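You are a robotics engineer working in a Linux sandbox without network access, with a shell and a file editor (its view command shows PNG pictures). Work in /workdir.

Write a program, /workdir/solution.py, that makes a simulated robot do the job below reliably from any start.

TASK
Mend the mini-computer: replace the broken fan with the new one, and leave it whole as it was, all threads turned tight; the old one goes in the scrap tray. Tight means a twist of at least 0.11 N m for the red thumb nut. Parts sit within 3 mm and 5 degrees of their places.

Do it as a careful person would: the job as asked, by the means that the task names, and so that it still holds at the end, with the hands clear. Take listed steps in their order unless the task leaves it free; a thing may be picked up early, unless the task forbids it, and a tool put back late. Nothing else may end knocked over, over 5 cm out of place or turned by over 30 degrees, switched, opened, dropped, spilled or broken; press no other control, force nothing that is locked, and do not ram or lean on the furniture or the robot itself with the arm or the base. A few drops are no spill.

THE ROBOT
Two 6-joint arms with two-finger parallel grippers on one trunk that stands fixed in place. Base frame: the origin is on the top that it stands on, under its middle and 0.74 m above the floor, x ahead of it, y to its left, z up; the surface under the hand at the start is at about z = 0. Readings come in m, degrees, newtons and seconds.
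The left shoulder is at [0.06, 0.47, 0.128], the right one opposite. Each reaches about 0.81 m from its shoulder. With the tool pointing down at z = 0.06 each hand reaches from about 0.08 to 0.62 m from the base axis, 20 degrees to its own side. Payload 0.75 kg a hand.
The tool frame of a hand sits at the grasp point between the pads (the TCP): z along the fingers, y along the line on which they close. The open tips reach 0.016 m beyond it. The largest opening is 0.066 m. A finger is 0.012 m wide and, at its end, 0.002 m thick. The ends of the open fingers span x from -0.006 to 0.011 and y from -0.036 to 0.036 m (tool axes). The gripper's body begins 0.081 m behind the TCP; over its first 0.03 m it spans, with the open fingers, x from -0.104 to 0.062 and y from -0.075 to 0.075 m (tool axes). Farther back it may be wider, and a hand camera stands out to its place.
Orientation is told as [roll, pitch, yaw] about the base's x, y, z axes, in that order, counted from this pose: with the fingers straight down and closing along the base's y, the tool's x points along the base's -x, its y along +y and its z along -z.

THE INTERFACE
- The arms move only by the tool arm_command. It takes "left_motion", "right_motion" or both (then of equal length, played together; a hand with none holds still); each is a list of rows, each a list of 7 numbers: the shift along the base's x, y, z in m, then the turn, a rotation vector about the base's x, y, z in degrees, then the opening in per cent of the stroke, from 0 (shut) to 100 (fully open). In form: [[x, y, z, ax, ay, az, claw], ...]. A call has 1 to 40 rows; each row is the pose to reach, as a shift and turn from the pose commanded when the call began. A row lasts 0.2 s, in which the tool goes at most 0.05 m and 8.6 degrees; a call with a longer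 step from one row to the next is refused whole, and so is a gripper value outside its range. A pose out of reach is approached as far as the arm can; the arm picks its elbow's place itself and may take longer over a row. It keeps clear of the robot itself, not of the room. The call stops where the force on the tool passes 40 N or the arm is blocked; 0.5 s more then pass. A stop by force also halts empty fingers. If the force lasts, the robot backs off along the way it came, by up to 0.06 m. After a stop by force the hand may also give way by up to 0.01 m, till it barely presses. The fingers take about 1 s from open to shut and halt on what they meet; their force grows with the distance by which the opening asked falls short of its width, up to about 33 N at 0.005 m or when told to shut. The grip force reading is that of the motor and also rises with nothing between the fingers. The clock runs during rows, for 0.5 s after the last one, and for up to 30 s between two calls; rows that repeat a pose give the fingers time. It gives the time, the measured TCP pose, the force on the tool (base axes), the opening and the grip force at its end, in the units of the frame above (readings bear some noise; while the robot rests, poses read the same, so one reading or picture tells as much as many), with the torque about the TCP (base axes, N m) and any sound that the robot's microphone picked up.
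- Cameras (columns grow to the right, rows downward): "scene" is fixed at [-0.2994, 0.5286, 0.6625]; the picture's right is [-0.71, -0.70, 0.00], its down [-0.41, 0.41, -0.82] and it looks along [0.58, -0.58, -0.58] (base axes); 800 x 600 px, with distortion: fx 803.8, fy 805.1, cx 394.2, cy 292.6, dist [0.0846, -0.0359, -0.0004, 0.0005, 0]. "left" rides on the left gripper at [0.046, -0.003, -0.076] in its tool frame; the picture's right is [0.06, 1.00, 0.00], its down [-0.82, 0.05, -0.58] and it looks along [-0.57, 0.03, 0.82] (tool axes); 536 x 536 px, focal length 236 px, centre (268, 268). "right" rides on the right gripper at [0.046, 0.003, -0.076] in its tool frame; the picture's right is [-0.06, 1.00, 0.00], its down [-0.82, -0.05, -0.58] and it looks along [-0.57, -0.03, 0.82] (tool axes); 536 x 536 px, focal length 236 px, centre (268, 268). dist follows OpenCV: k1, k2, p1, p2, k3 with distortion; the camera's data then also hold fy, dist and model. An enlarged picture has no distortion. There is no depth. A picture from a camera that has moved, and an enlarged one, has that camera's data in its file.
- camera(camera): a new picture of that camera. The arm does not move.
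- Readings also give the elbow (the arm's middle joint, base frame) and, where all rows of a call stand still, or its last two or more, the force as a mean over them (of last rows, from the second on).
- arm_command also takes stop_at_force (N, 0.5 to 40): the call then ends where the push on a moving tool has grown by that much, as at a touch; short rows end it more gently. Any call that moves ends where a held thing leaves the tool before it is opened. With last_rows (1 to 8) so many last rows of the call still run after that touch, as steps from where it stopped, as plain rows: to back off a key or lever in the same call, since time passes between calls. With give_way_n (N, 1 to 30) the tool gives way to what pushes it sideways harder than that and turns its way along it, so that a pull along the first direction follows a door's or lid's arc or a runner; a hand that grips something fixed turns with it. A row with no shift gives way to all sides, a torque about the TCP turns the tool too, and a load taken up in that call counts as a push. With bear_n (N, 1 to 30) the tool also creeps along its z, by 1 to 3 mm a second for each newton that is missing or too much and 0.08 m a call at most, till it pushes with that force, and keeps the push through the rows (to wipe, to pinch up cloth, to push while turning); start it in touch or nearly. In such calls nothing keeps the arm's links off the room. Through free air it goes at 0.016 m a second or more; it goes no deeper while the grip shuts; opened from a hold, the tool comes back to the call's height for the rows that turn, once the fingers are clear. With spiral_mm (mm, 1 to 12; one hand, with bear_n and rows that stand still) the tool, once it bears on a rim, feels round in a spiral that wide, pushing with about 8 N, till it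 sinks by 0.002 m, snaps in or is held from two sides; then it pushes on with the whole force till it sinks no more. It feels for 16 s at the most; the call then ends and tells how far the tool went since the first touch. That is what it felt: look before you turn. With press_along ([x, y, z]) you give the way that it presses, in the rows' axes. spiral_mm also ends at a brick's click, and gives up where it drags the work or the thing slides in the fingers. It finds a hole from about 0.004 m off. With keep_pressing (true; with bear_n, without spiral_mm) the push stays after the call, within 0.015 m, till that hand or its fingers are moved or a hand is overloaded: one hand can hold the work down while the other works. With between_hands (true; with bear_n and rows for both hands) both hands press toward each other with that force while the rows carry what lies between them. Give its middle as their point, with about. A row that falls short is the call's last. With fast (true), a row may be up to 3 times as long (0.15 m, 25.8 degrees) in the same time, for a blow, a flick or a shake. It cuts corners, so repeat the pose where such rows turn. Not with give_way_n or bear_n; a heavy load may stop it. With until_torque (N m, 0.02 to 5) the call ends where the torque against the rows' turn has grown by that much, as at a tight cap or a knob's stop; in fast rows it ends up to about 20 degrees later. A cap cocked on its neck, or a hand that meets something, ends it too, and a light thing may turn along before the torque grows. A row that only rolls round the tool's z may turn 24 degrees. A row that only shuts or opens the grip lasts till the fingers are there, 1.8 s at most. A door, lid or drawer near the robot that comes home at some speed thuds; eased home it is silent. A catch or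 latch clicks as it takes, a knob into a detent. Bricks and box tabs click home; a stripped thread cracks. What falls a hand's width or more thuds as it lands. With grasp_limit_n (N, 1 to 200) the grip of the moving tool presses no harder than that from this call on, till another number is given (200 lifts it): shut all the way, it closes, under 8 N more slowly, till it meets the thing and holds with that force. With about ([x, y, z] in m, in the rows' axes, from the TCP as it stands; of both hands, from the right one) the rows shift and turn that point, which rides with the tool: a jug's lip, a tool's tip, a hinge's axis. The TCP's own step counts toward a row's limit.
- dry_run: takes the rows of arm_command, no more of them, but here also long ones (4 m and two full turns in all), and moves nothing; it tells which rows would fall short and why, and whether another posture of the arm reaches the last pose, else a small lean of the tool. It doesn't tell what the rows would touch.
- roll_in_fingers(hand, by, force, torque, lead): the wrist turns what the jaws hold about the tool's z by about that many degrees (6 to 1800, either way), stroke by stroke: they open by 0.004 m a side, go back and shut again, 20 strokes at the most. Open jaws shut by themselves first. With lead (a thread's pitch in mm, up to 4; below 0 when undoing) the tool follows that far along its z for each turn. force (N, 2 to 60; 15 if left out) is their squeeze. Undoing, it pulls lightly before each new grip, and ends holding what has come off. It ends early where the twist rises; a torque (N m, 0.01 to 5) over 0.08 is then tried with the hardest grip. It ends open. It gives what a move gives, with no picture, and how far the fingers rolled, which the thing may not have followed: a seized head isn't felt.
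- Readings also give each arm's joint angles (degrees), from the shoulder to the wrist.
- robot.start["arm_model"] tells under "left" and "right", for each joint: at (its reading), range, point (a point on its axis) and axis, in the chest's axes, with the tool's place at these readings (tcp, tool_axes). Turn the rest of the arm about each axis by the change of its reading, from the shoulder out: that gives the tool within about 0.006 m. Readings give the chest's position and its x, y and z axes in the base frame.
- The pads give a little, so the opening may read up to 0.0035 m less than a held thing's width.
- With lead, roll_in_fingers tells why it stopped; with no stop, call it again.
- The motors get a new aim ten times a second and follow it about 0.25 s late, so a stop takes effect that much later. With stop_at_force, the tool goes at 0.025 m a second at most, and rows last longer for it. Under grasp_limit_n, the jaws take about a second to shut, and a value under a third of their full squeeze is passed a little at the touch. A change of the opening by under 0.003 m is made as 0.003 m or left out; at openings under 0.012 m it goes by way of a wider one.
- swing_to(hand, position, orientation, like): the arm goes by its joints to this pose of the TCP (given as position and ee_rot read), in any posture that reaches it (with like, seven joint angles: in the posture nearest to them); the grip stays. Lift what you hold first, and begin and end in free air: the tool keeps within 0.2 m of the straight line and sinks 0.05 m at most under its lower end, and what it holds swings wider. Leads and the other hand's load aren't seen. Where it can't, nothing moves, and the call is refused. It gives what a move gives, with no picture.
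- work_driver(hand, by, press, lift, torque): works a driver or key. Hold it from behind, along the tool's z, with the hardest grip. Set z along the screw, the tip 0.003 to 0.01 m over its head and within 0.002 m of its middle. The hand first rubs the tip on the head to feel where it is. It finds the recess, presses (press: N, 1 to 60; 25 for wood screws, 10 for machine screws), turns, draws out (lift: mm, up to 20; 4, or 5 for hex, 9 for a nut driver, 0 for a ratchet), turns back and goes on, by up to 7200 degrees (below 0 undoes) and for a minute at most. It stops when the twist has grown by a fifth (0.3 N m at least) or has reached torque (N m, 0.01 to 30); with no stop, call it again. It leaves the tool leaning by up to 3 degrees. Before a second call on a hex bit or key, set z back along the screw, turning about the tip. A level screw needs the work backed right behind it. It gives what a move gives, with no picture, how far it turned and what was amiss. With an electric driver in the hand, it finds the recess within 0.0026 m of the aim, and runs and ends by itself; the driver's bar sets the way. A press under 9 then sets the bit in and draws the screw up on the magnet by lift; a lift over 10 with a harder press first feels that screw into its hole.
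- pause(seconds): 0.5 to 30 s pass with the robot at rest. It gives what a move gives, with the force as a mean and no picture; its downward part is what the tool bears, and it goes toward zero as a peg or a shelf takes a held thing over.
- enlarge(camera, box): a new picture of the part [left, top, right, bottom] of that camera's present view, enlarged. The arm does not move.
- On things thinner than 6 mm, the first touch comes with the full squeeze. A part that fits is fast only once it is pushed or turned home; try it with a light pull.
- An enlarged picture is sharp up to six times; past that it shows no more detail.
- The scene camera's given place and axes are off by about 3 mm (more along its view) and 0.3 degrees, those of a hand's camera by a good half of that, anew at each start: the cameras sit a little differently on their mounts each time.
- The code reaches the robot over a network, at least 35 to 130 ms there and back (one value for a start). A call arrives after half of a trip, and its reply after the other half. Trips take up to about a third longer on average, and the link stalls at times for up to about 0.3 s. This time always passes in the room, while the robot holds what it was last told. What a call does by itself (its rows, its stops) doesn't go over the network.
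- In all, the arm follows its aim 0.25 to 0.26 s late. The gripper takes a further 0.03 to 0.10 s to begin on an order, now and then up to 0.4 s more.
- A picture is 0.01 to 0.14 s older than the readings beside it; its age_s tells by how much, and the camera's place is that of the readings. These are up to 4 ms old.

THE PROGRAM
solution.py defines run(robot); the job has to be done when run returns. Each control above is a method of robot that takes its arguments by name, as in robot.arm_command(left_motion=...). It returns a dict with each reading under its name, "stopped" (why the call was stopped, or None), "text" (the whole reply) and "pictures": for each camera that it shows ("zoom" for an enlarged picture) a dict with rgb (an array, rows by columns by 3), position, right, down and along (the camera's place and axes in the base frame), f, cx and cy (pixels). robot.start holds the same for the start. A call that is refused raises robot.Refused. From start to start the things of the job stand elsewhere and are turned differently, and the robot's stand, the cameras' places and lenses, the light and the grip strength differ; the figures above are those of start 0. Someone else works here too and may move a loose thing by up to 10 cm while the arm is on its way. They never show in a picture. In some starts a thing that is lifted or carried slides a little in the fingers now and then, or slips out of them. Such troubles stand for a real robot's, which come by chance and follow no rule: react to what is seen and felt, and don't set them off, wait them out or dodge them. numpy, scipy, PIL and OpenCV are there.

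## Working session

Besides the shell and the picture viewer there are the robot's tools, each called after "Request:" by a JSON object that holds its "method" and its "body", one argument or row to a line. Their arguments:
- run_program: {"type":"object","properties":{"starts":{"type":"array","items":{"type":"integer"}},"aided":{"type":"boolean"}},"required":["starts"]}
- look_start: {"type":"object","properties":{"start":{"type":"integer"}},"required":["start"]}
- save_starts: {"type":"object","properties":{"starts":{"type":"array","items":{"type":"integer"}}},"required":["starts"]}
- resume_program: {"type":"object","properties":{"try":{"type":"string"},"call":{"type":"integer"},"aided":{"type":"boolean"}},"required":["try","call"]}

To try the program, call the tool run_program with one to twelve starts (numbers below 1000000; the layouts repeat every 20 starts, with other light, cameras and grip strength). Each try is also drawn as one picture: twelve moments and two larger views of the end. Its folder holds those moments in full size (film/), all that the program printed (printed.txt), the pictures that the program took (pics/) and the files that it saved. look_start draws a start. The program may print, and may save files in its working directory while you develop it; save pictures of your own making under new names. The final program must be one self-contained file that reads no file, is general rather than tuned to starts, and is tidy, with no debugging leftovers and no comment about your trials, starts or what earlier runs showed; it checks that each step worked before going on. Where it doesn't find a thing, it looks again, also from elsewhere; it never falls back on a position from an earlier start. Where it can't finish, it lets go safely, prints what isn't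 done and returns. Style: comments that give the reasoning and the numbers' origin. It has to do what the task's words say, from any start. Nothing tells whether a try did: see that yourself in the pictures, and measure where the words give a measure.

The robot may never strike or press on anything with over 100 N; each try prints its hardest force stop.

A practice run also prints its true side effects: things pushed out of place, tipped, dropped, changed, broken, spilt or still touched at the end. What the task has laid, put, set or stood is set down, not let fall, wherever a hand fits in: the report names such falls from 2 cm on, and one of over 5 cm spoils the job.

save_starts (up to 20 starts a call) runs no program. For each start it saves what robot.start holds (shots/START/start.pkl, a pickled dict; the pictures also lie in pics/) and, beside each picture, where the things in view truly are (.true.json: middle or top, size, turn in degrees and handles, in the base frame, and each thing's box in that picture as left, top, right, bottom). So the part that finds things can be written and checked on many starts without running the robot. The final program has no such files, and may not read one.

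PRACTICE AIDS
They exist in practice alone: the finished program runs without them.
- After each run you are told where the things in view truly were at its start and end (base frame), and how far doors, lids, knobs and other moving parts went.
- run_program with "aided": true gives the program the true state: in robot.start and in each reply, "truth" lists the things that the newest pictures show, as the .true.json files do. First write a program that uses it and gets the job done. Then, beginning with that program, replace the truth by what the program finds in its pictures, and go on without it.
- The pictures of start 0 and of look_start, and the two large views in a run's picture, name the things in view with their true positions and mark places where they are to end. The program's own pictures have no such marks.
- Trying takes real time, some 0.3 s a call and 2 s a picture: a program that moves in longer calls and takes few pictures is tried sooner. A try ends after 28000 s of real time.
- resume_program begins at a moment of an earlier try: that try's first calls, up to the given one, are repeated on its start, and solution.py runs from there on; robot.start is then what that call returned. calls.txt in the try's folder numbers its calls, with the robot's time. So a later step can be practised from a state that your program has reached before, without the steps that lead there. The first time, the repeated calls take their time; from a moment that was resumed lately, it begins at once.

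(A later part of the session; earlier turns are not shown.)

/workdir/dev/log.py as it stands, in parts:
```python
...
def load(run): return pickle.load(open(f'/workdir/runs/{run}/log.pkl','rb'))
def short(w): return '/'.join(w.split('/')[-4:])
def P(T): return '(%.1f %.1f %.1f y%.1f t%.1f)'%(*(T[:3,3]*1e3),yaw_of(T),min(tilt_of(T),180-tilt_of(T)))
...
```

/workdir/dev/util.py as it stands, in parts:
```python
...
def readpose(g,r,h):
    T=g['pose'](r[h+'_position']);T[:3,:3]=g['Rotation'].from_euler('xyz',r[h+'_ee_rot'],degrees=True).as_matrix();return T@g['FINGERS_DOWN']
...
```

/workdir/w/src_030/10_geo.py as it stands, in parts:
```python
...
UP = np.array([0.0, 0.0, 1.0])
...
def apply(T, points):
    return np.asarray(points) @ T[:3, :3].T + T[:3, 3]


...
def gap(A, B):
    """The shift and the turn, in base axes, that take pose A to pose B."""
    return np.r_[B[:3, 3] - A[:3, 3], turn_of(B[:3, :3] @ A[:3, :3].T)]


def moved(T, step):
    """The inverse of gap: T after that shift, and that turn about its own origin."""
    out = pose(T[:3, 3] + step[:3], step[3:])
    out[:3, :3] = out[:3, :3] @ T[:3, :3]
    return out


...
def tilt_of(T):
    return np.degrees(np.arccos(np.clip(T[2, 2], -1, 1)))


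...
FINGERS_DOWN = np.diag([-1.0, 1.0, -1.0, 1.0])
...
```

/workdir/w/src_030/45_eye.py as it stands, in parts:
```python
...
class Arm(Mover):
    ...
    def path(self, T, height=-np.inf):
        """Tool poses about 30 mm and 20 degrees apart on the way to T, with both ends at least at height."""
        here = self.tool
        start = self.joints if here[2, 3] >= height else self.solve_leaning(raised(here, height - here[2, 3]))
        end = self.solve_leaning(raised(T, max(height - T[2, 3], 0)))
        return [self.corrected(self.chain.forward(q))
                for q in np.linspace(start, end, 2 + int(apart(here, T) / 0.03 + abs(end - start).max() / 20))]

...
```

```bash
cd /workdir; export OMP_NUM_THREADS=1 OPENBLAS_NUM_THREADS=1; python3 dev/log.py 031_start350 735 748 | cut -c1-200; python3 w/mis.py 031_start350 | tail -20; python3 - <<'E'
import sys;sys.path.insert(0,'/workdir/dev')
from log import *
L=load('031_start349');n=0
for e in L[1:]:
    if e['kind']=='call':
        n=e['n']
        if 612<=n<=620:
            r=e['r'];a=e['args'];print(n,e['control'],e['where'][-40:],r.get('left_position'),r.get('left_ee_rot'),r.get('left_joint angles'),r.get('left_elbow'),(r['stopped'] or '')[:80])
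    elif e['kind']=='drive' and 612<=n<=620: print('   drive',e['q0'],e['q'],e['q1'],e['T'][:3,3])
E
```

```text
   735 fit#1346 take/grip/approach/look NUT (323.0 308.4 0.1 y-88.7 t0.0) d [0.1, 1.9, 0.1, 0.0, -0.0, -0.0] m0.76 s1.00
736 t1037 take/grip/approach/drive3 l 1 (321.2 310.0 37.7 y-43.7 t0.4) F [1, -1, 2] Tz 0.05 w35.5   
   737 fit#1350 take/grip/approach/look NUT (320.9 305.8 -0.2 y-88.7 t0.1) d [-2.1, -2.6, -0.2, 0.1, 0.0, 0.0] m0.70 s1.00
738 t1038 take/grip/settle/drive3 l 1 (320.9 307.0 32.4 y-43.7 t0.4) F [1, -1, 3] Tz 0.01 w35.5   
739 t1039 take/grip/settle/drive3 l 2 (321.5 305.9 19.2 y-43.6 t0.4) F [2, -1, 2] Tz 0.01 w35.5   
740 t1040 take/grip/relax/drive3 l 1 (321.8 306.2 18.3 y-43.6 t0.3) F [-1, 0, -1] Tz 0.03 w35.5   
741 t1041 take/grip/shut_on/set_fingers l 1 (321.4 306.3 18.5 y-43.7 t0.4) F [-1, 0, 0] Tz -0.03 w15.8   
742 t1042 take/lift2/lift/drive3 l 3 (323.3 305.5 28.7 y-43.7 t0.2) F [0, 0, -4] Tz 0.02 w15.8   
743 t1043 take/lift2/lift/drive3 l 2 (323.4 306.6 40.6 y-43.7 t0.2) F [0, 0, -4] Tz -0.01 w15.8   
   744 fit#1363 ft2/lift/view/inspect_load NUT (324.7 305.2 21.2 y-88.7 t0.5) d [1.2, -1.3, -0.9, 0.2, 0.1, 0.0] m0.83 s0.85
745 t1045 screw_on/enter/travel/drive3 l 2 (324.7 305.8 92.7 y-43.7 t0.2) F [0, 1, -3] Tz 0.01 w15.8   
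746 t1047 screw_on/enter/travel/drive3 l 10 (323.7 160.0 97.0 y2.2 t3.7) F [-4, 5, -2] Tz -0.01 w15.8   
   747 fit#1369 ter/look/view/inspect_load NUT (326.0 160.0 75.0 y-42.8 t0.6) d [0.5, 0.1, -0.9, -0.1, 0.4, 0.0] m0.85 s0.85
   747 fit#1370 _run/screw_on/enter/look LID (261.6 98.6 40.9 y0.9 t0.8) d [-8.7, 1.3, -1.1, -0.4, 0.7, -1.3] m0.49 s0.42
   747 fit#1371 _run/screw_on/enter/look LID (263.7 104.7 39.1 y10.0 t0.3) d [-6.6, 7.3, -2.9, -0.2, 0.2, 7.9] m0.35 s0.43
   747 MISHAP _run/screw_on/enter/look/give_up_on/__init__ ("the case isn't where it was",)
748 t1053 empty_hand/set_down/travel/drive3 l 10 (331.8 304.7 97.9 y-42.7 t1.0) F [5, -4, 0] Tz -0.03 w15.8   
      before [('omputer', [262, 94, 27], -173.0, 0), ('ir duct', [244, 264, 9], -171.0, 0), ('ter lid', [302, 432, 9], -170.0, 0), ('new fan', [170, -137, 6], -142.0, 0), ('umb nut', [320, 302, 7], 116.0, 0), ('umb nut', [119, 78, 7], 148.0, 0), ('ken fan', [358, -64, 10], -166.0, 0)]
      after []
031_start350 536 #937 t/fetch/make_ready/put_aside/set_down/drive3/drive3/__init__ ('the new fan slipped out of the fingers',)
      before [('omputer', [262, 94, 27], -173.0, 0), ('ir duct', [244, 264, 9], -171.0, 0), ('ter lid', [302, 432, 9], -170.0, 0), ('new fan', [147, -35, 6], -83.0, 0), ('umb nut', [320, 302, 7], 116.0, 0), ('umb nut', [119, 78, 7], 148.0, 0), ('ken fan', [358, -64, 10], -166.0, 0)]
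      after []
031_start350 622 #1113 _run/fit/enter/travel/drive3/drive3/__init__ ('the air duct slipped out of the fingers',)
      before [('omputer', [262, 94, 27], -173.0, 0), ('ir duct', [243, 265, 9], -172.0, 0), ('ter lid', [302, 432, 9], -170.0, 0), ('new fan', [262, 94, 30], -83.0, 0), ('umb nut', [320, 302, 7], 116.0, 0), ('umb nut', [119, 78, 7], 148.0, 0), ('ken fan', [358, -64, 10], -166.0, 0)]
      after []
031_start350 747 #1372 _run/screw_on/enter/look/give_up_on/__init__ ("the case isn't where it was",)
      fit#1369 NUT (326.0 160.0 75.0 y-42.8 t0.6) d [0.5, 0.1, -0.9, -0.1, 0.4, 0.0] m0.85 s0.85
      fit#1370 LID (261.6 98.6 40.9 y0.9 t0.8) d [-8.7, 1.3, -1.1, -0.4, 0.7, -1.3] m0.49 s0.42
      fit#1371 LID (263.7 104.7 39.1 y10.0 t0.3) d [-6.6, 7.3, -2.9, -0.2, 0.2, 7.9] m0.35 s0.43
031_start350 790 #1455 _run/screw_on/enter/look/give_up_on/__init__ ("the case isn't where it was",)
      fit#1452 NUT (323.6 155.2 79.2 y-43.0 t0.8) d [0.3, 0.0, -0.6, 0.1, 0.6, 0.0] m0.84 s0.89
      fit#1453 LID (261.2 103.3 42.2 y14.3 t0.1) d [-9.0, 6.2, 0.2, -0.1, -0.0, 12.2] m0.31 s0.45
      fit#1454 LID (262.5 105.4 43.4 y-16.3 t1.2) d [-7.8, 8.3, 1.4, -1.2, 0.2, -18.3] m0.31 s0.43
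031_start350 835 #1543 _run/screw_on/enter/look/give_up_on/__init__ ("the case isn't where it was",)
      fit#1540 NUT (324.4 156.4 75.9 y-43.2 t0.7) d [0.4, -0.0, -0.7, -0.3, 0.4, 0.0] m0.75 s0.82
      fit#1541 LID (261.1 104.1 43.5 y-11.3 t0.3) d [-9.0, 6.6, 1.5, 0.3, -0.2, -13.4] m0.27 s0.38
      fit#1542 LID (264.2 109.1 45.4 y-12.3 t1.7) d [-5.9, 11.6, 3.4, -0.2, -1.7, -14.4] m0.36 s0.39
612 arm_command _run/recover/_s/survey/hunt/set_fingers [0.3018, 0.4237, 0.2497] [-1.4, 1.5, 0.4] [9.5, -20.3, 0.0, 106.7, 1.7, 95.0, 10.0] [0.012, 0.478, 0.4301] 
613 arm_command run/recover/_s/survey/hunt/travel/drive3 [0.1174, 0.2336, 0.1928] [-2.1, 0.0, -79.8] [74.7, -21.4, 0.0, 118.4, 2.1, 83.2, -5.5] [0.046, 0.5221, 0.4291] 
   drive [  9.52 -20.41 106.74   1.65  94.95  10.01] [ 75.26 -20.53 118.19   1.82  83.47  -5.01] [ 74.65 -21.35 118.41   2.1   83.18  -5.45] [0.12 0.23 0.19]
614 arm_command run/recover/_s/survey/hunt/travel/drive3 [0.1163, 0.2315, 0.1594] [-2.3, 0.7, -80.2] [74.9, -19.3, 0.0, 123.2, 2.2, 77.1, -5.8] [0.049, 0.5118, 0.431] 
   drive [ 74.65 -21.35 118.41   2.1   83.18  -5.45] [ 74.82 -19.93 123.5    2.41  76.87  -5.79] [ 74.92 -19.3  123.2    2.28  77.07  -5.84] [0.12 0.23 0.16]
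615 camera _run/recover/_s/survey/hunt/view None None None None 
616 enlarge _run/recover/_s/survey/hunt/view None None None None 
617 arm_command run/recover/_s/survey/hunt/travel/drive3 [0.0986, 0.3392, 0.1528] [-2.3, 0.6, -80.4] [70.4, -42.2, 0.0, 139.5, 2.2, 83.8, -10.3] [0.0068, 0.6181, 0.39] stopped in row 5 (left hand): the arm was blocked (upper arm on something outsid
618 swing_to ver/_s/survey/go_home/travel/get_in_step [0.0989, 0.3392, 0.153] [-2.4, 0.6, -80.2] [70.2, -42.3, 0.0, 139.5, 2.2, 83.8, -10.3] [0.0068, 0.6181, 0.39] 
619 arm_command /recover/_s/survey/go_home/travel/drive3 [0.0995, 0.3389, 0.1799] [-2.3, 1.2, -80.0] [70.2, -42.3, 0.0, 134.3, 2.1, 89.6, -9.9] [0.0068, 0.6181, 0.39] 
   drive [ 70.16 -42.26 139.49   2.26  83.84 -10.34] [ 70.42 -42.8  134.03   2.15  89.81 -10.04] [ 70.25 -42.2  134.3    2.05  89.52  -9.82] [0.1  0.34 0.18]
620 arm_command /recover/_s/survey/go_home/travel/drive3 [0.2988, 0.4225, 0.254] [-1.6, 0.9, -0.4] [9.9, -21.3, 0.0, 106.6, 1.7, 95.3, 9.6] [0.0068, 0.479, 0.4292] 
   drive [ 70.25 -42.2  134.3    2.05  89.52  -9.82] [  9.61 -20.81 106.94   1.83  95.     9.7 ] [  9.84 -21.26 106.61   1.74  95.32   9.56] [0.3  0.42 0.25]
```

```bash
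cd /workdir; export OMP_NUM_THREADS=1 OPENBLAS_NUM_THREADS=1; python3 - <<'E'
import sys;sys.path.insert(0,'/workdir/dev')
from log import *
L=load('031_start350');n=0
for i,e in enumerate(L):
    if e['kind']=='call': n=e['n']
    if e['kind']=='fit' and 725<n<1000 and e['shape'] in('LID_SHAPE','SHAFT_SHAPE','TIP_SHAPE'): print(i,n,short(e['where']),e['shape'],P(e['pose']),np.round(gap(e['guess'],e['pose'])*[1e3,1e3,1e3,1,1,1],1),'m%.2f s%.2f'%(e['match'],e['shown']),e['doubt']*[1e3,1e3,1e3,1,1,1])
E
python3 dev/fits.py 031_start350 3 460 1370 1453 1541
```

```text
1333 728 _run/fit/check_seat LID_SHAPE (270.0 96.3 41.3 y1.3 t0.3) [ 0.5  0.  -0.7 -0.2 -0.1  0.2] m0.89 s0.80 [2. 2. 2. 2. 2. 3.]
1339 731 screw_on/fetch/overlook/look LID_SHAPE (270.6 97.2 40.4 y2.1 t0.2) [ 1.2  0.9 -1.6 -0.1 -0.2  1. ] m0.88 s0.94 [8.   8.   0.97 0.39 0.39 4.4 ]
1370 747 _run/screw_on/enter/look LID_SHAPE (261.6 98.6 40.9 y0.9 t0.8) [-8.7  1.3 -1.1 -0.4  0.7 -1.3] m0.49 s0.42 [6.   6.   1.08 0.63 0.63 3.8 ]
1371 747 _run/screw_on/enter/look LID_SHAPE (263.7 104.7 39.1 y10.0 t0.3) [-6.6  7.3 -2.9 -0.2  0.2  7.9] m0.35 s0.43 [40.  40.   4.   2.5  2.5 12. ]
1407 767 recover/_s/survey/find LID_SHAPE (264.1 98.8 38.5 y2.0 t0.6) [  14.1 -101.2   -3.5    0.3   -0.5   -0.1] m0.78 s0.85 [60.   60.    1.92  0.7   0.7  12.  ]
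1414 770 screw_on/fetch/overlook/look LID_SHAPE (270.3 96.8 42.7 y2.1 t0.1) [ 6.3 -1.9  0.7 -0.1 -0.   0.1] m0.85 s0.91 [8.   8.   0.6  0.32 0.32 4.4 ]
1453 790 _run/screw_on/enter/look LID_SHAPE (261.2 103.3 42.2 y14.3 t0.1) [-9.   6.2  0.2 -0.1 -0.  12.2] m0.31 s0.45 [6.   6.   1.04 0.63 0.63 3.8 ]
1454 790 _run/screw_on/enter/look LID_SHAPE (262.5 105.4 43.4 y-16.3 t1.2) [ -7.8   8.3   1.4  -1.2   0.2 -18.3] m0.31 s0.43 [40.  40.   4.   2.5  2.5 12. ]
1486 807 recover/_s/survey/find LID_SHAPE (262.1 95.6 36.4 y7.0 t0.1) [-17.9  35.6  -5.6   0.    0.1   5. ] m0.66 s0.71 [120.  120.    3.    0.4   0.4  12. ]
1493 811 recover/_s/survey/find LID_SHAPE (264.4 99.4 38.7 y2.0 t0.6) [  14.4 -100.6   -3.3    0.1   -0.5   -0. ] m0.81 s0.85 [60.  60.   1.9  0.7  0.7 12. ]
1500 814 screw_on/fetch/overlook/look LID_SHAPE (270.1 97.5 41.9 y2.1 t0.0) [ 5.7 -1.8 -0.1  0.  -0.   0.1] m0.88 s0.92 [8.   8.   0.58 0.31 0.31 4.4 ]
1541 835 _run/screw_on/enter/look LID_SHAPE (261.1 104.1 43.5 y-11.3 t0.3) [ -9.    6.6   1.5   0.3  -0.2 -13.4] m0.27 s0.38 [6.   6.   1.06 0.63 0.63 3.8 ]
1542 835 _run/screw_on/enter/look LID_SHAPE (264.2 109.1 45.4 y-12.3 t1.7) [ -5.9  11.6   3.4  -0.2  -1.7 -14.4] m0.36 s0.39 [40.  40.   4.   2.5  2.5 12. ]
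1578 855 recover/_s/survey/find LID_SHAPE (264.1 99.8 38.7 y2.0 t0.6) [  14.1 -100.2   -3.3   -0.2   -0.6   -0.2] m0.79 s0.85 [60.   60.    1.91  0.7   0.7  12.  ]
1585 858 screw_on/fetch/overlook/look LID_SHAPE (270.4 97.2 42.2 y1.9 t0.0) [ 6.3 -2.5  0.2  0.  -0.  -0. ] m0.88 s0.92 [8.   8.   0.58 0.31 0.31 4.4 ]
1616 874 _run/screw_on/enter/look LID_SHAPE (271.1 97.3 41.1 y1.2 t0.2) [ 0.8  0.1 -0.9  0.2  0.  -0.7] m0.36 s0.43 [6.   6.   1.06 0.63 0.63 3.8 ]
1617 874 _run/screw_on/enter/look LID_SHAPE (262.0 102.0 39.2 y-32.8 t1.0) [ -8.3   4.8  -2.8  -1.   -0.4 -34.7] m0.28 s0.42 [40.  40.   4.   2.5  2.5 12. ]
1647 890 recover/_s/survey/find LID_SHAPE (261.6 97.3 38.3 y6.8 t0.2) [-18.4  37.3  -3.7  -0.1   0.2   4.9] m0.67 s0.70 [120.  120.    3.    0.4   0.4  12. ]
1654 894 recover/_s/survey/find LID_SHAPE (263.9 99.0 38.2 y2.0 t0.7) [  13.9 -101.    -3.8    0.4   -0.5    0. ] m0.78 s0.85 [60.   60.    1.92  0.7   0.7  12.  ]
1661 897 screw_on/fetch/overlook/look LID_SHAPE (270.5 97.0 41.8 y2.1 t0.0) [ 6.7 -2.  -0.2 -0.   0.   0.2] m0.88 s0.92 [8.   8.   0.57 0.31 0.31 4.4 ]
1696 915 _run/screw_on/enter/look LID_SHAPE (271.2 97.1 41.4 y1.1 t0.1) [ 0.6  0.1 -0.6  0.1 -0.1 -1. ] m0.37 s0.42 [6.   6.   1.04 0.63 0.63 3.8 ]
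1697 915 _run/screw_on/enter/look LID_SHAPE (264.2 106.1 41.3 y9.8 t0.5) [-6.4  9.1 -0.7  0.3  0.5  7.7] m0.41 s0.44 [40.  40.   4.   2.5  2.5 12. ]
1733 935 recover/_s/survey/find LID_SHAPE (264.3 99.6 38.8 y2.0 t0.6) [  14.3 -100.4   -3.2   -0.1   -0.6   -0.1] m0.79 s0.85 [60.   60.    1.91  0.7   0.7  12.  ]
1740 938 screw_on/fetch/overlook/look LID_SHAPE (269.6 97.6 42.1 y2.0 t0.0) [ 5.3 -2.   0.1 -0.   0.  -0. ] m0.88 s0.93 [8.   8.   0.59 0.31 0.31 4.4 ]
1775 956 _run/screw_on/enter/look LID_SHAPE (261.7 102.6 40.7 y1.1 t0.7) [-7.9  4.9 -1.3  0.1  0.7 -0.9] m0.67 s0.44 [6.   6.   1.06 0.63 0.63 3.8 ]
1776 956 _run/screw_on/enter/look LID_SHAPE (261.8 102.6 40.6 y1.1 t0.7) [-7.9  4.9 -1.4  0.2  0.7 -0.9] m0.66 s0.44 [40.  40.   4.   2.5  2.5 12. ]
1779 957 screw_on/enter/aim/look LID_SHAPE (262.1 102.7 41.6 y1.1 t0.1) [-0.3  0.2 -0.4 -0.1  0.  -0. ] m0.73 s0.45 [4.   4.   0.72 0.31 0.31 3.2 ]
1780 957 screw_on/enter/aim/look LID_SHAPE (263.2 104.5 42.9 y-16.2 t4.6) [  0.8   2.1   0.9   3.9  -2.4 -17.3] m0.36 s0.39 [40.  40.   4.   2.5  2.5 12. ]
1787 960 screw_on/enter/aim/<genexpr> SHAFT_SHAPE (318.9 161.5 45.0 y1.1 t0.0) [-0.  -0.4 -0.  -0.  -0.  -0. ] m1.00 s1.00 [1.  1.  0.1 0.1 0.1 0.1]
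1788 960 screw_on/enter/aim/<genexpr> TIP_SHAPE (318.9 161.4 45.0 y1.1 t0.0) [-0.  -0.4 -0.  -0.  -0.  -0. ] m0.62 s1.00 [1.  1.  0.1 0.1 0.1 0.1]
1819 975 screw_on/enter/height_over_seat/look LID_SHAPE (261.6 101.3 42.5 y0.9 t0.1) [-0.4 -1.1  0.5  0.1 -0.  -0.2] m0.79 s0.23 [2.   2.   0.8  0.33 0.33 2.6 ]
1820 975 screw_on/enter/height_over_seat/look LID_SHAPE (260.5 101.6 43.5 y13.3 t1.4) [-1.6 -0.7  1.5 -1.4  0.1 12.3] m0.37 s0.23 [40.  40.   4.   2.5  2.5 12. ]
1830 981 come_over_nut/approach/overlook/look LID_SHAPE (269.4 97.4 41.9 y1.8 t0.2) [ 7.9 -3.8 -0.1  0.2  0.1  0.9] m0.91 s0.83 [8.   8.   0.61 0.32 0.32 4.4 ]
```

View /workdir/w/o.png

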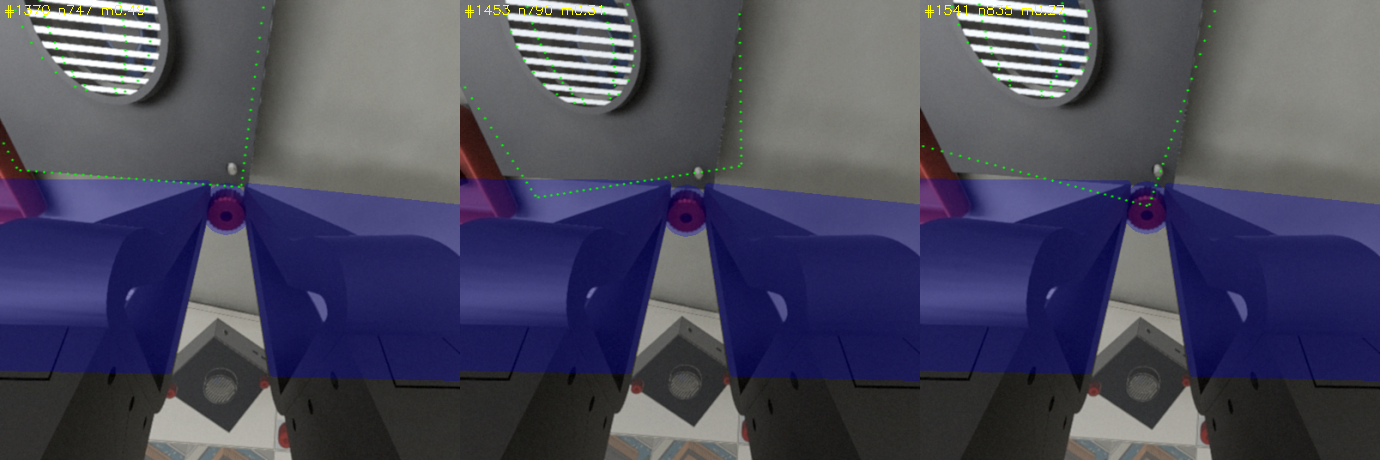

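```bash
cd /workdir; export OMP_NUM_THREADS=1 OPENBLAS_NUM_THREADS=1; cat > w/track.py <<'E'
import sys;sys.path.insert(0,'/workdir/dev')
from log import *
L=load(sys.argv[1]);name=sys.argv[2];lo,hi=int(sys.argv[3]),int(sys.argv[4]);last=None
for e in L:
    if e['kind']=='call' and e['truth'] and lo<=e['n']<=hi:
        c=[(np.round(np.array(t['centre'])*1e3).astype(int).tolist(),t['tilt']) for t in e['truth'] if name in t['name'] and 'centre' in t]
        if c!=last and c: print(e['n'],e['where'][-45:],c);last=c
E
python3 w/track.py 031_start341 nut 700 750; python3 dev/log.py 031_start341 742 747 | cut -c1-200;echo; python3 w/track.py 031_start341 'new fan' 400 441; python3 dev/log.py 031_start341 428 439 | cut -c1-200; echo;  python3 w/track.py 031_start345 nut 690 724;  python3 dev/log.py 031_start345 694 722 | cut -c1-200
```

```text
700 _run/fit/fetch/overlook/look/view [([171, 254, 7], 0), ([457, 380, 7], 0)]
744 rew_on/fetch/take/grip/approach/travel/drive3 [([171, 254, 7], 0), ([455, 380, 7], 0)]
745 n/screw_on/fetch/take/grip/approach/look/view [([171, 254, 7], 0), ([445, 381, 7], 0)]
746 _run/screw_on/fetch/take/grip/approach/drive3 [([171, 254, 7], 0), ([397, 390, 7], 0)]
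742 t1050 take/grip/approach/set_fingers l 1 (322.6 275.6 152.8 y-9.0 t3.3) F [1, -2, -2] Tz -0.01 w35.5   
743 t1055 grip/approach/travel/drive3 l 17 (458.7 377.8 94.0 y-101.4 t3.9) F [-4, 1, 1] Tz 0.00 w35.5   
744 t1056 grip/approach/travel/drive3 l 1 (454.9 379.4 70.5 y-102.1 t3.2) F [0, -1, 3] Tz 0.03 w35.5   
   745 fit#1377 take/grip/approach/look NUT (450.6 379.4 0.2 y168.4 t0.0) d [-6.0, 0.3, 0.2, -0.0, 0.0, -0.0] m0.87 s1.00
746 t1057 take/grip/approach/drive3 l 1 (448.8 380.4 42.0 y-101.5 t3.1) F [1, 0, 2] Tz 0.03 w35.5   
   747 fit#1381 take/grip/approach/look NUT (450.6 379.4 0.0 y168.4 t0.0) d [0.0, 0.0, 0.0, 0.0, 0.0, 0.0] m0.00 s1.00
   747 fit#1382 take/grip/approach/look NUT (401.1 389.5 -0.6 y168.5 t0.0) d [-49.6, 10.0, -0.6, -0.0, -0.0, 0.0] m0.68 s0.23
   747 MISHAP _run/screw_on/fetch/take/grip/approach/look/give_up_on/__init__ ("the thumb nut isn't where it was",)

400 _run/scrap/take/grip/approach/drive3 [([293, 8, 6], 0)]
438 _run/fit/fetch/take/grip/shut_on/set_fingers [([319, 12, 6], 0)]
439 _run/fit/fetch/take/grip/shut_on/set_fingers [([304, 10, 6], 0)]
428 t495 take/grip/approach/set_fingers l 1 (316.8 271.9 154.8 y-53.6 t4.0) F [3, -2, 0] Tz 0.01 w64.8   
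429 t498 grip/approach/travel/drive3 l 10 (297.8 4.6 82.2 y-80.0 t2.8) F [-4, 7, -2] Tz 0.00 w64.8   
430 t499 grip/approach/travel/drive3 l 1 (302.6 0.5 76.3 y-79.7 t3.2) F [-4, 6, 0] Tz -0.01 w64.8   
   431 fit#728 take/grip/approach/look NEW_FAN (287.4 2.1 -0.0 y12.6 t0.0) d [-13.3, -3.4, -0.0, -0.0, 0.0, 2.3] m0.91 s1.00
432 t500 take/grip/approach/drive3 l 2 (287.2 -1.0 43.6 y-77.1 t2.7) F [1, -1, 1] Tz 0.00 w64.8   
   433 fit#732 take/grip/approach/look NEW_FAN (287.7 2.6 -0.4 y12.8 t0.0) d [0.3, 0.5, -0.4, -0.0, 0.0, 0.2] m0.98 s1.00
434 t502 take/grip/settle/drive3 l 1 (288.3 1.7 39.7 y-77.1 t2.5) F [4, -8, 0] Tz -0.01 w64.8   
435 t502 take/grip/settle/drive3 l 1 (288.5 0.4 39.3 y-77.0 t3.0) F [4, -8, -1] Tz 0.03 w64.8   
436 t503 take/grip/settle/drive3 l 2 (289.8 -1.1 25.6 y-77.4 t2.9) F [0, 0, 3] Tz 0.00 w64.8   
437 t504 take/grip/relax/drive3 l 1 (290.7 -3.0 29.5 y-77.4 t3.1) F [-2, 5, 0] Tz 0.02 w64.8   
438 t506 take/grip/shut_on/set_fingers l 1 (290.5 -3.7 30.6 y-77.6 t3.2) F [2, -4, 2] Tz -0.01 w0.0   
439 t507 take/grip/shut_on/set_fingers l 1 (291.7 -3.1 31.0 y-77.4 t3.2) F [-2, 4, 0] Tz -0.02 w65.5   
   439 MISHAP _run/fit/fetch/take/grip/shut_on/__init__ ("the new fan isn't between the fingers",)

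690 _run/screw_on/enter/aim/settle/drive3 [([187, 232, 101], 179), ([374, 124, 7], 0)]
691 _run/screw_on/enter/aim/settle/drive3 [([187, 231, 94], 178), ([374, 124, 7], 0)]
692 _run/screw_on/enter/aim/view [([187, 232, 94], 178), ([374, 124, 7], 0)]
693 _run/screw_on/enter/drive3 [([187, 231, 73], 178), ([374, 124, 7], 0)]
694 _run/screw_on/enter/settle/drive3 [([186, 232, 67], 178), ([374, 124, 7], 0)]
695 _run/screw_on/enter/lower/drive3 [([186, 231, 63], 178), ([374, 124, 7], 0)]
696 _run/screw_on/enter/lower/drive3 [([185, 232, 60], 178), ([374, 124, 7], 0)]
697 _run/screw_on/enter/lower/drive3 [([185, 232, 57], 178), ([374, 124, 7], 0)]
698 _run/screw_on/enter/lower/drive3 [([186, 232, 54], 178), ([374, 124, 7], 0)]
700 _run/screw_on/enter/drive3 [([188, 234, 71], 178), ([374, 124, 7], 0)]
702 _run/screw_on/enter/aim/settle/drive3 [([186, 234, 99], 178), ([374, 124, 7], 0)]
703 _run/screw_on/enter/aim/settle/drive3 [([186, 234, 93], 178), ([374, 124, 7], 0)]
705 _run/screw_on/enter/drive3 [([188, 233, 71], 178), ([374, 124, 7], 0)]
706 _run/screw_on/enter/settle/drive3 [([188, 233, 66], 178), ([374, 124, 7], 0)]
707 _run/screw_on/enter/settle/drive3 [([188, 231, 73], 178), ([374, 124, 7], 0)]
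708 _run/screw_on/enter/settle/drive3 [([188, 231, 66], 178), ([374, 124, 7], 0)]
709 _run/screw_on/enter/lower/drive3 [([187, 232, 63], 178), ([374, 124, 7], 0)]
710 _run/screw_on/enter/lower/drive3 [([187, 232, 60], 178), ([374, 124, 7], 0)]
713 _run/screw_on/let_go/relax/drive3 [([188, 231, 60], 178), ([374, 124, 7], 0)]
714 _run/screw_on/let_go/set_fingers [([200, 231, 53], 90), ([374, 124, 7], 0)]
694 t1016 screw_on/enter/settle/drive3 l 1 (186.3 236.9 77.7 y-175.7 t4.3) F [2, 0, 1] Tz -0.04 w15.6   
695 t1017 screw_on/enter/lower/drive3 l 1 (186.6 236.4 74.1 y-175.6 t4.2) F [0, -1, 3] Tz -0.02 w15.6   
696 t1018 screw_on/enter/lower/drive3 l 1 (185.9 237.0 70.5 y-175.7 t4.1) F [0, 0, 2] Tz 0.01 w15.6   
697 t1018 screw_on/enter/lower/drive3 l 1 (186.3 236.8 67.4 y-175.8 t4.4) F [1, -2, 2] Tz -0.01 w15.6   
698 t1019 screw_on/enter/lower/drive3 l 1 (186.7 236.8 64.2 y-175.9 t4.3) F [0, -2, 4] Tz 0.01 w15.6   
   699 fit#1293 eat/look/view/inspect_load NUT (183.9 236.7 42.1 y4.4 t0.2) d [-0.1, 0.0, -0.3, -0.1, -0.1, 0.0] m0.60 s0.86
   699 fit#1294 eat/look/view/inspect_load NUT (183.7 236.6 41.9 y4.4 t0.6) d [-0.3, -0.1, -0.5, -0.6, 0.1, 0.0] m0.62 s0.87
   699 fit#1295 nter/height_over_seat/look LID (247.0 184.3 41.7 y94.6 t0.1) d [0.7, 1.2, -0.3, 0.0, -0.0, 0.1] m0.83 s0.25
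700 t1022 _run/screw_on/enter/drive3 l 6 (187.9 238.7 81.2 y-175.3 t4.3) F [0, 0, -4] Tz 0.03 w15.6   
   701 fit#1299 aim/look/view/inspect_load NUT (185.0 238.5 59.3 y5.0 t0.1) d [-0.1, -0.0, -0.1, -0.2, -0.0, 0.0] m0.63 s0.85
   701 fit#1300 screw_on/enter/aim/look LID (246.3 183.9 42.2 y94.6 t0.0) d [-0.7, -0.5, 0.2, 0.0, 0.0, -0.1] m0.85 s0.39
702 t1024 enter/aim/settle/drive3 l 3 (185.7 238.5 109.4 y-175.6 t4.2) F [1, 0, -3] Tz 0.00 w15.6   
703 t1025 enter/aim/settle/drive3 l 1 (185.9 238.2 103.6 y-175.6 t4.3) F [1, -1, 3] Tz 0.02 w15.6   
   704 fit#1306 nter/aim/view/inspect_load NUT (183.3 238.1 82.0 y4.6 t0.2) d [0.3, 0.0, 0.6, 0.2, -0.1, -0.0] m0.62 s0.92
   704 fit#1307 rew_on/enter/aim/<genexpr> SHAFT (184.0 236.4 45.0 y94.6 t0.0) d [0.1, -0.6, -0.0, -0.0, 0.0, 0.0] m0.75 s1.00
   704 fit#1308 rew_on/enter/aim/<genexpr> TIP (183.9 236.4 45.0 y94.6 t0.0) d [0.1, -0.6, -0.0, -0.0, -0.0, 0.0] m0.60 s1.00
705 t1026 _run/screw_on/enter/drive3 l 3 (188.1 237.4 82.3 y-175.7 t4.6) F [1, -1, 2] Tz -0.03 w15.6   
706 t1027 screw_on/enter/settle/drive3 l 1 (188.1 237.7 75.9 y-175.6 t4.5) F [2, -1, 2] Tz 0.01 w15.6   
707 t1028 screw_on/enter/settle/drive3 l 1 (188.7 236.0 83.6 y-175.7 t4.0) F [1, 0, -4] Tz 0.03 w15.6   
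708 t1029 screw_on/enter/settle/drive3 l 1 (188.2 236.7 76.9 y-175.8 t4.2) F [2, -1, 2] Tz -0.02 w15.6   
709 t1030 screw_on/enter/lower/drive3 l 1 (187.8 236.7 73.7 y-175.7 t4.2) F [1, -1, 2] Tz -0.03 w15.6   
710 t1030 screw_on/enter/lower/drive3 l 1 (187.8 237.1 70.5 y-175.8 t4.2) F [0, -1, 2] Tz 0.00 w15.6   
711 t1031 screw_on/enter/lower/drive3 l 1 (188.0 236.9 70.2 y-175.8 t4.1) F [0, 1, 14] Tz -0.02 w15.6   
   712 fit#1324 eat/look/view/inspect_load NUT (185.3 236.8 48.2 y4.5 t0.3) d [-0.2, 0.0, -0.4, -0.1, -0.1, -0.0] m0.65 s0.85
   712 fit#1325 nter/height_over_seat/look LID (246.8 184.2 41.8 y94.6 t0.1) d [0.4, 1.0, -0.2, 0.0, -0.1, 0.0] m0.87 s0.33
713 t1033 screw_on/let_go/relax/drive3 l 1 (188.2 236.6 70.5 y-175.8 t4.0) F [0, 1, 9] Tz -0.03 w15.6   
714 t1034 _run/screw_on/let_go/set_fingers l 1 (188.2 236.5 70.2 y-175.7 t4.0) F [0, 1, 2] Tz 0.01 w31.5   
715 t1035 _run/screw_on/let_go/drive3 l 3 (189.1 236.4 101.2 y-175.8 t3.9) F [0, -1, -3] Tz -0.02 w31.5   
716 t1036 come_over_nut/approach/set_fingers l 1 (189.9 236.6 101.9 y-175.3 t3.7) F [0, -1, -3] Tz 0.03 w35.5   
717 t1041 approach/overlook/travel/drive3 l 23 (244.4 195.4 140.5 y-15.0 t3.0) F [-3, 3, -2] Tz -0.01 w35.5   
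718 t1043 approach/overlook/travel/drive3 l 5 (257.0 187.2 148.1 y20.0 t3.0) F [-3, 3, -2] Tz 0.00 w35.5   
   719 fit#1336 nut/approach/overlook/look LID (243.7 178.6 41.9 y93.9 t0.2) d [-3.0, -5.6, -0.1, -0.2, -0.0, -0.7] m1.00 s0.79
720 t1044 w_on/come_over_nut/approach/drive3 l 4 (181.5 233.2 89.8 y19.4 t2.9) F [2, -4, 0] Tz -0.03 w35.5   
   721 fit#1340 ome_over_nut/approach/look NUT (192.5 235.3 50.4 y93.9 t0.0) d [10.6, 2.5, 0.4, -0.0, -0.0, 0.0] m0.39 s1.00
   721 fit#1341 ome_over_nut/approach/look NUT (192.4 235.2 50.8 y93.9 t0.0) d [10.4, 2.4, 0.8, -0.0, -0.0, 0.0] m0.38 s1.00
   722 fit#1343 roach/look/give_up_on/look LID (247.4 184.4 42.2 y94.3 t0.3) d [3.7, 5.5, 0.2, 0.1, -0.3, 0.4] m0.88 s0.40
   722 MISHAP _run/screw_on/come_over_nut/approach/look/give_up_on/__init__ ("the thumb nut isn't where it was",)
```

```bash
cd /workdir; export OMP_NUM_THREADS=1 OPENBLAS_NUM_THREADS=1; cat > /tmp/h.py <<'E'
import sys;sys.path.insert(0,'/workdir/dev')
from log import *
import glob
H=G['HAND_POINTS'];out=[]
for r in sorted(glob.glob('/workdir/runs/02[4-9]*')+glob.glob('/workdir/runs/03*')):
    r=r.split('/')[-1]
    try: L=load(r)
    except Exception: continue
    best={}
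    for e in L:
        if e['kind']=='call' and e['control']=='arm_command' and 'arms' in e:
            h='left' if 'left_motion' in e['args'] else 'right';T=readpose(G,e['r'],h);v=e['arms'][h]['error']
            o=T[:3,3]*[1,1,0]-[.06,.47 if h=='left' else -.47,0];o/=np.linalg.norm(o)
            T=moved(T,np.r_[0,0,v[0],o*v[1]+np.cross(UP,o)*v[2]]);P_=apply(T,H);k=P_[:,2].argmin()
            if P_[k,2]<.02:
                key=e['n']//25
                rec=(round(P_[k,2]*1e3),r,e['n'],(H[k]*1e3).astype(int).tolist(),round(tilt_of(T@FINGERS_DOWN)),np.round(e['r'][h+'_ft_force']).astype(int).tolist(),bool(e['r']['stopped']),e['where'][-40:])
                if key not in best or rec[0]<best[key][0]: best[key]=rec
    out+=best.values()
for o in sorted(out): print(o)
E
python3 /tmp/h.py
```

```text
(-33, '029_start301', 377, [70, -25, -70], 53, [5, -7, -1], True, 'run/recover/_s/survey/hunt/travel/drive3')
(-14, '026_start3', 444, [70, 25, -70], 77, [-7, -1, 8], False, '_run/flip')
(-12, '027_start207', 991, [-104, 70, -81], 49, [1, 1, -2], False, 'y/put_aside/set_down/let_go/relax/drive3')
(-11, '026_start9', 417, [70, -25, -70], 77, [1, 3, 2], False, '_run/flip')
(-10, '028_start212', 619, [-104, -70, -111], 106, [-1, 2, 2], True, 'recover/_s/survey/go_home/travel')
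(-5, '026_start3', 398, [70, 25, -70], 78, [-3, 2, 16], False, '_run/flip')
(-5, '026_start3', 400, [70, 25, -70], 78, [0, 0, 0], False, '_run/flip/let_go/set_fingers')
(-4, '026_start1', 403, [70, 25, -70], 75, [-3, -1, 2], False, '_run/flip')
(-4, '026_start1', 458, [70, -25, -70], 75, [0, 5, 3], False, '_run/flip')
(-4, '031_start340', 706, [-104, 70, -81], 70, [-1, 1, 1], True, 'ecover/empty_hand/set_down/travel/drive3')
(-4, '031_start347', 221, [-104, -70, -81], 50, [-1, 3, 6], False, 'n/remove/put_aside/set_down/lower/drive3')
(-1, '031_start349', 388, [70, 25, -70], 71, [0, 0, 3], False, 've/put_aside/set_down/let_go/set_fingers')
(1, '027_start203', 983, [-104, -70, -81], 44, [-1, -1, -1], False, 'e_ready/put_aside/take/grip/relax/drive3')
(1, '027_start203', 1023, [-104, -70, -81], 44, [-4, 0, 2], False, 'e_ready/put_aside/take/grip/lower/drive3')
(1, '027_start203', 1025, [-104, -70, -81], 44, [-2, 0, 1], False, '/put_aside/take/grip/shut_on/set_fingers')
(2, '027_start203', 1270, [-104, -70, -81], 44, [-2, 0, 1], False, 'e_ready/put_aside/take/grip/lower/drive3')
(2, '031_start349', 370, [-104, -70, -81], 43, [1, -3, 0], False, '/remove/put_aside/take/grip/lower/drive3')
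(8, '026_start1', 447, [-104, 70, -81], 42, [-1, 0, 2], False, '_run/flip/take/grip/settle')
(8, '027_start201', 445, [70, -25, -70], 60, [-3, 2, 8], False, 'ke_ready/put_aside/set_down/lower/drive3')
(9, '026_start1', 393, [-104, -70, -81], 42, [0, 0, 0], False, '_run/flip/take/grip/relax')
(10, '027_start203', 1228, [-104, -70, -81], 42, [3, 1, 0], False, 'e_ready/put_aside/take/grip/lower/drive3')
(10, '028_start211', 594, [-104, -70, -81], 42, [8, 1, -2], False, 'scrap/take/grip/settle')
(11, '027_start207', 579, [70, 25, -70], 61, [0, 6, 4], False, 'ke_ready/put_aside/set_down/lower/drive3')
(12, '027_start201', 490, [-104, -70, -81], 42, [-7, 4, 4], False, '_run/scrap/set_down/lower/drive3')
(12, '027_start205', 648, [-104, 70, -81], 44, [0, 0, 9], False, '_run/scrap/set_down/lower/drive3')
(12, '028_start212', 410, [-104, 70, -81], 35, [-2, -2, 8], False, 'remove/put_aside/set_down/lower')
(13, '027_start203', 1174, [-104, -70, -81], 42, [2, 0, 2], False, 'e_ready/put_aside/take/grip/lower/drive3')
(13, '027_start203', 1175, [-104, -70, -81], 41, [9, -2, -2], False, 'e_ready/put_aside/take/grip/lower/drive3')
(13, '027_start205', 650, [-104, 70, -81], 44, [1, 2, -2], False, '_run/scrap/set_down/let_go/set_fingers')
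(14, '027_start203', 500, [70, 25, -70], 61, [-1, 1, 9], False, 'ke_ready/put_aside/set_down/lower/drive3')
(14, '027_start203', 863, [70, 25, -70], 61, [-3, 0, 1], False, 'y/put_aside/set_down/let_go/relax/drive3')
(14, '027_start203', 1077, [-104, -70, -81], 41, [10, -2, -3], False, 'e_ready/put_aside/take/grip/lower/drive3')
(15, '027_start203', 731, [70, 25, -70], 61, [-4, 0, 4], False, 'ke_ready/put_aside/set_down/lower/drive3')
(15, '027_start203', 1329, [70, 25, -70], 60, [7, 2, 10], False, 'ke_ready/put_aside/set_down/lower/drive3')
(15, '027_start205', 598, [70, -25, -70], 62, [1, 2, 10], False, 'ke_ready/put_aside/set_down/lower/drive3')
(15, '027_start205', 600, [70, -25, -70], 62, [-1, 0, 0], False, 'dy/put_aside/set_down/let_go/set_fingers')
(16, '027_start203', 499, [70, -25, -70], 61, [-1, 0, 2], False, 'ke_ready/put_aside/set_down/lower/drive3')
(16, '027_start203', 818, [70, 25, -70], 61, [1, 0, -2], False, 'y/put_aside/set_down/let_go/relax/drive3')
(16, '027_start203', 905, [70, 25, -70], 61, [-2, 1, 8], False, 'ke_ready/put_aside/set_down/lower/drive3')
(16, '027_start203', 949, [70, 25, -70], 60, [-9, -1, 6], False, 'ke_ready/put_aside/set_down/lower/drive3')
(16, '027_start203', 950, [70, 25, -70], 60, [-2, 0, 1], False, 'y/put_aside/set_down/let_go/relax/drive3')
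(16, '027_start203', 1147, [70, 25, -70], 60, [1, 0, 2], False, 'ke_ready/put_aside/set_down/lower/drive3')
(16, '031_start347', 225, [-104, -70, -81], 50, [0, 1, -4], False, '/remove/put_aside/set_down/let_go/drive3')
(17, '029_start311', 730, [-104, 70, -81], 38, [0, 1, 4], False, 'n/remove/put_aside/set_down/lower/drive3')
(18, '031_start351', 172, [70, -25, -70], 47, [-8, 16, 15], False, '/remove/put_aside/take/grip/lower/drive3')
(19, '027_start203', 691, [70, 25, -70], 58, [-9, -2, 5], False, 'ke_ready/put_aside/set_down/lower/drive3')
(19, '027_start203', 1224, [-104, -70, -81], 42, [5, 1, -1], False, 'e_ready/put_aside/take/grip/lower/drive3')
(20, '027_start203', 1074, [-104, -70, -81], 42, [10, -2, -2], False, 'e_ready/put_aside/take/grip/lower/drive3')
(20, '028_start211', 610, [-104, 70, -81], 42, [-2, 10, 4], False, 'scrap/set_down/lower')
```

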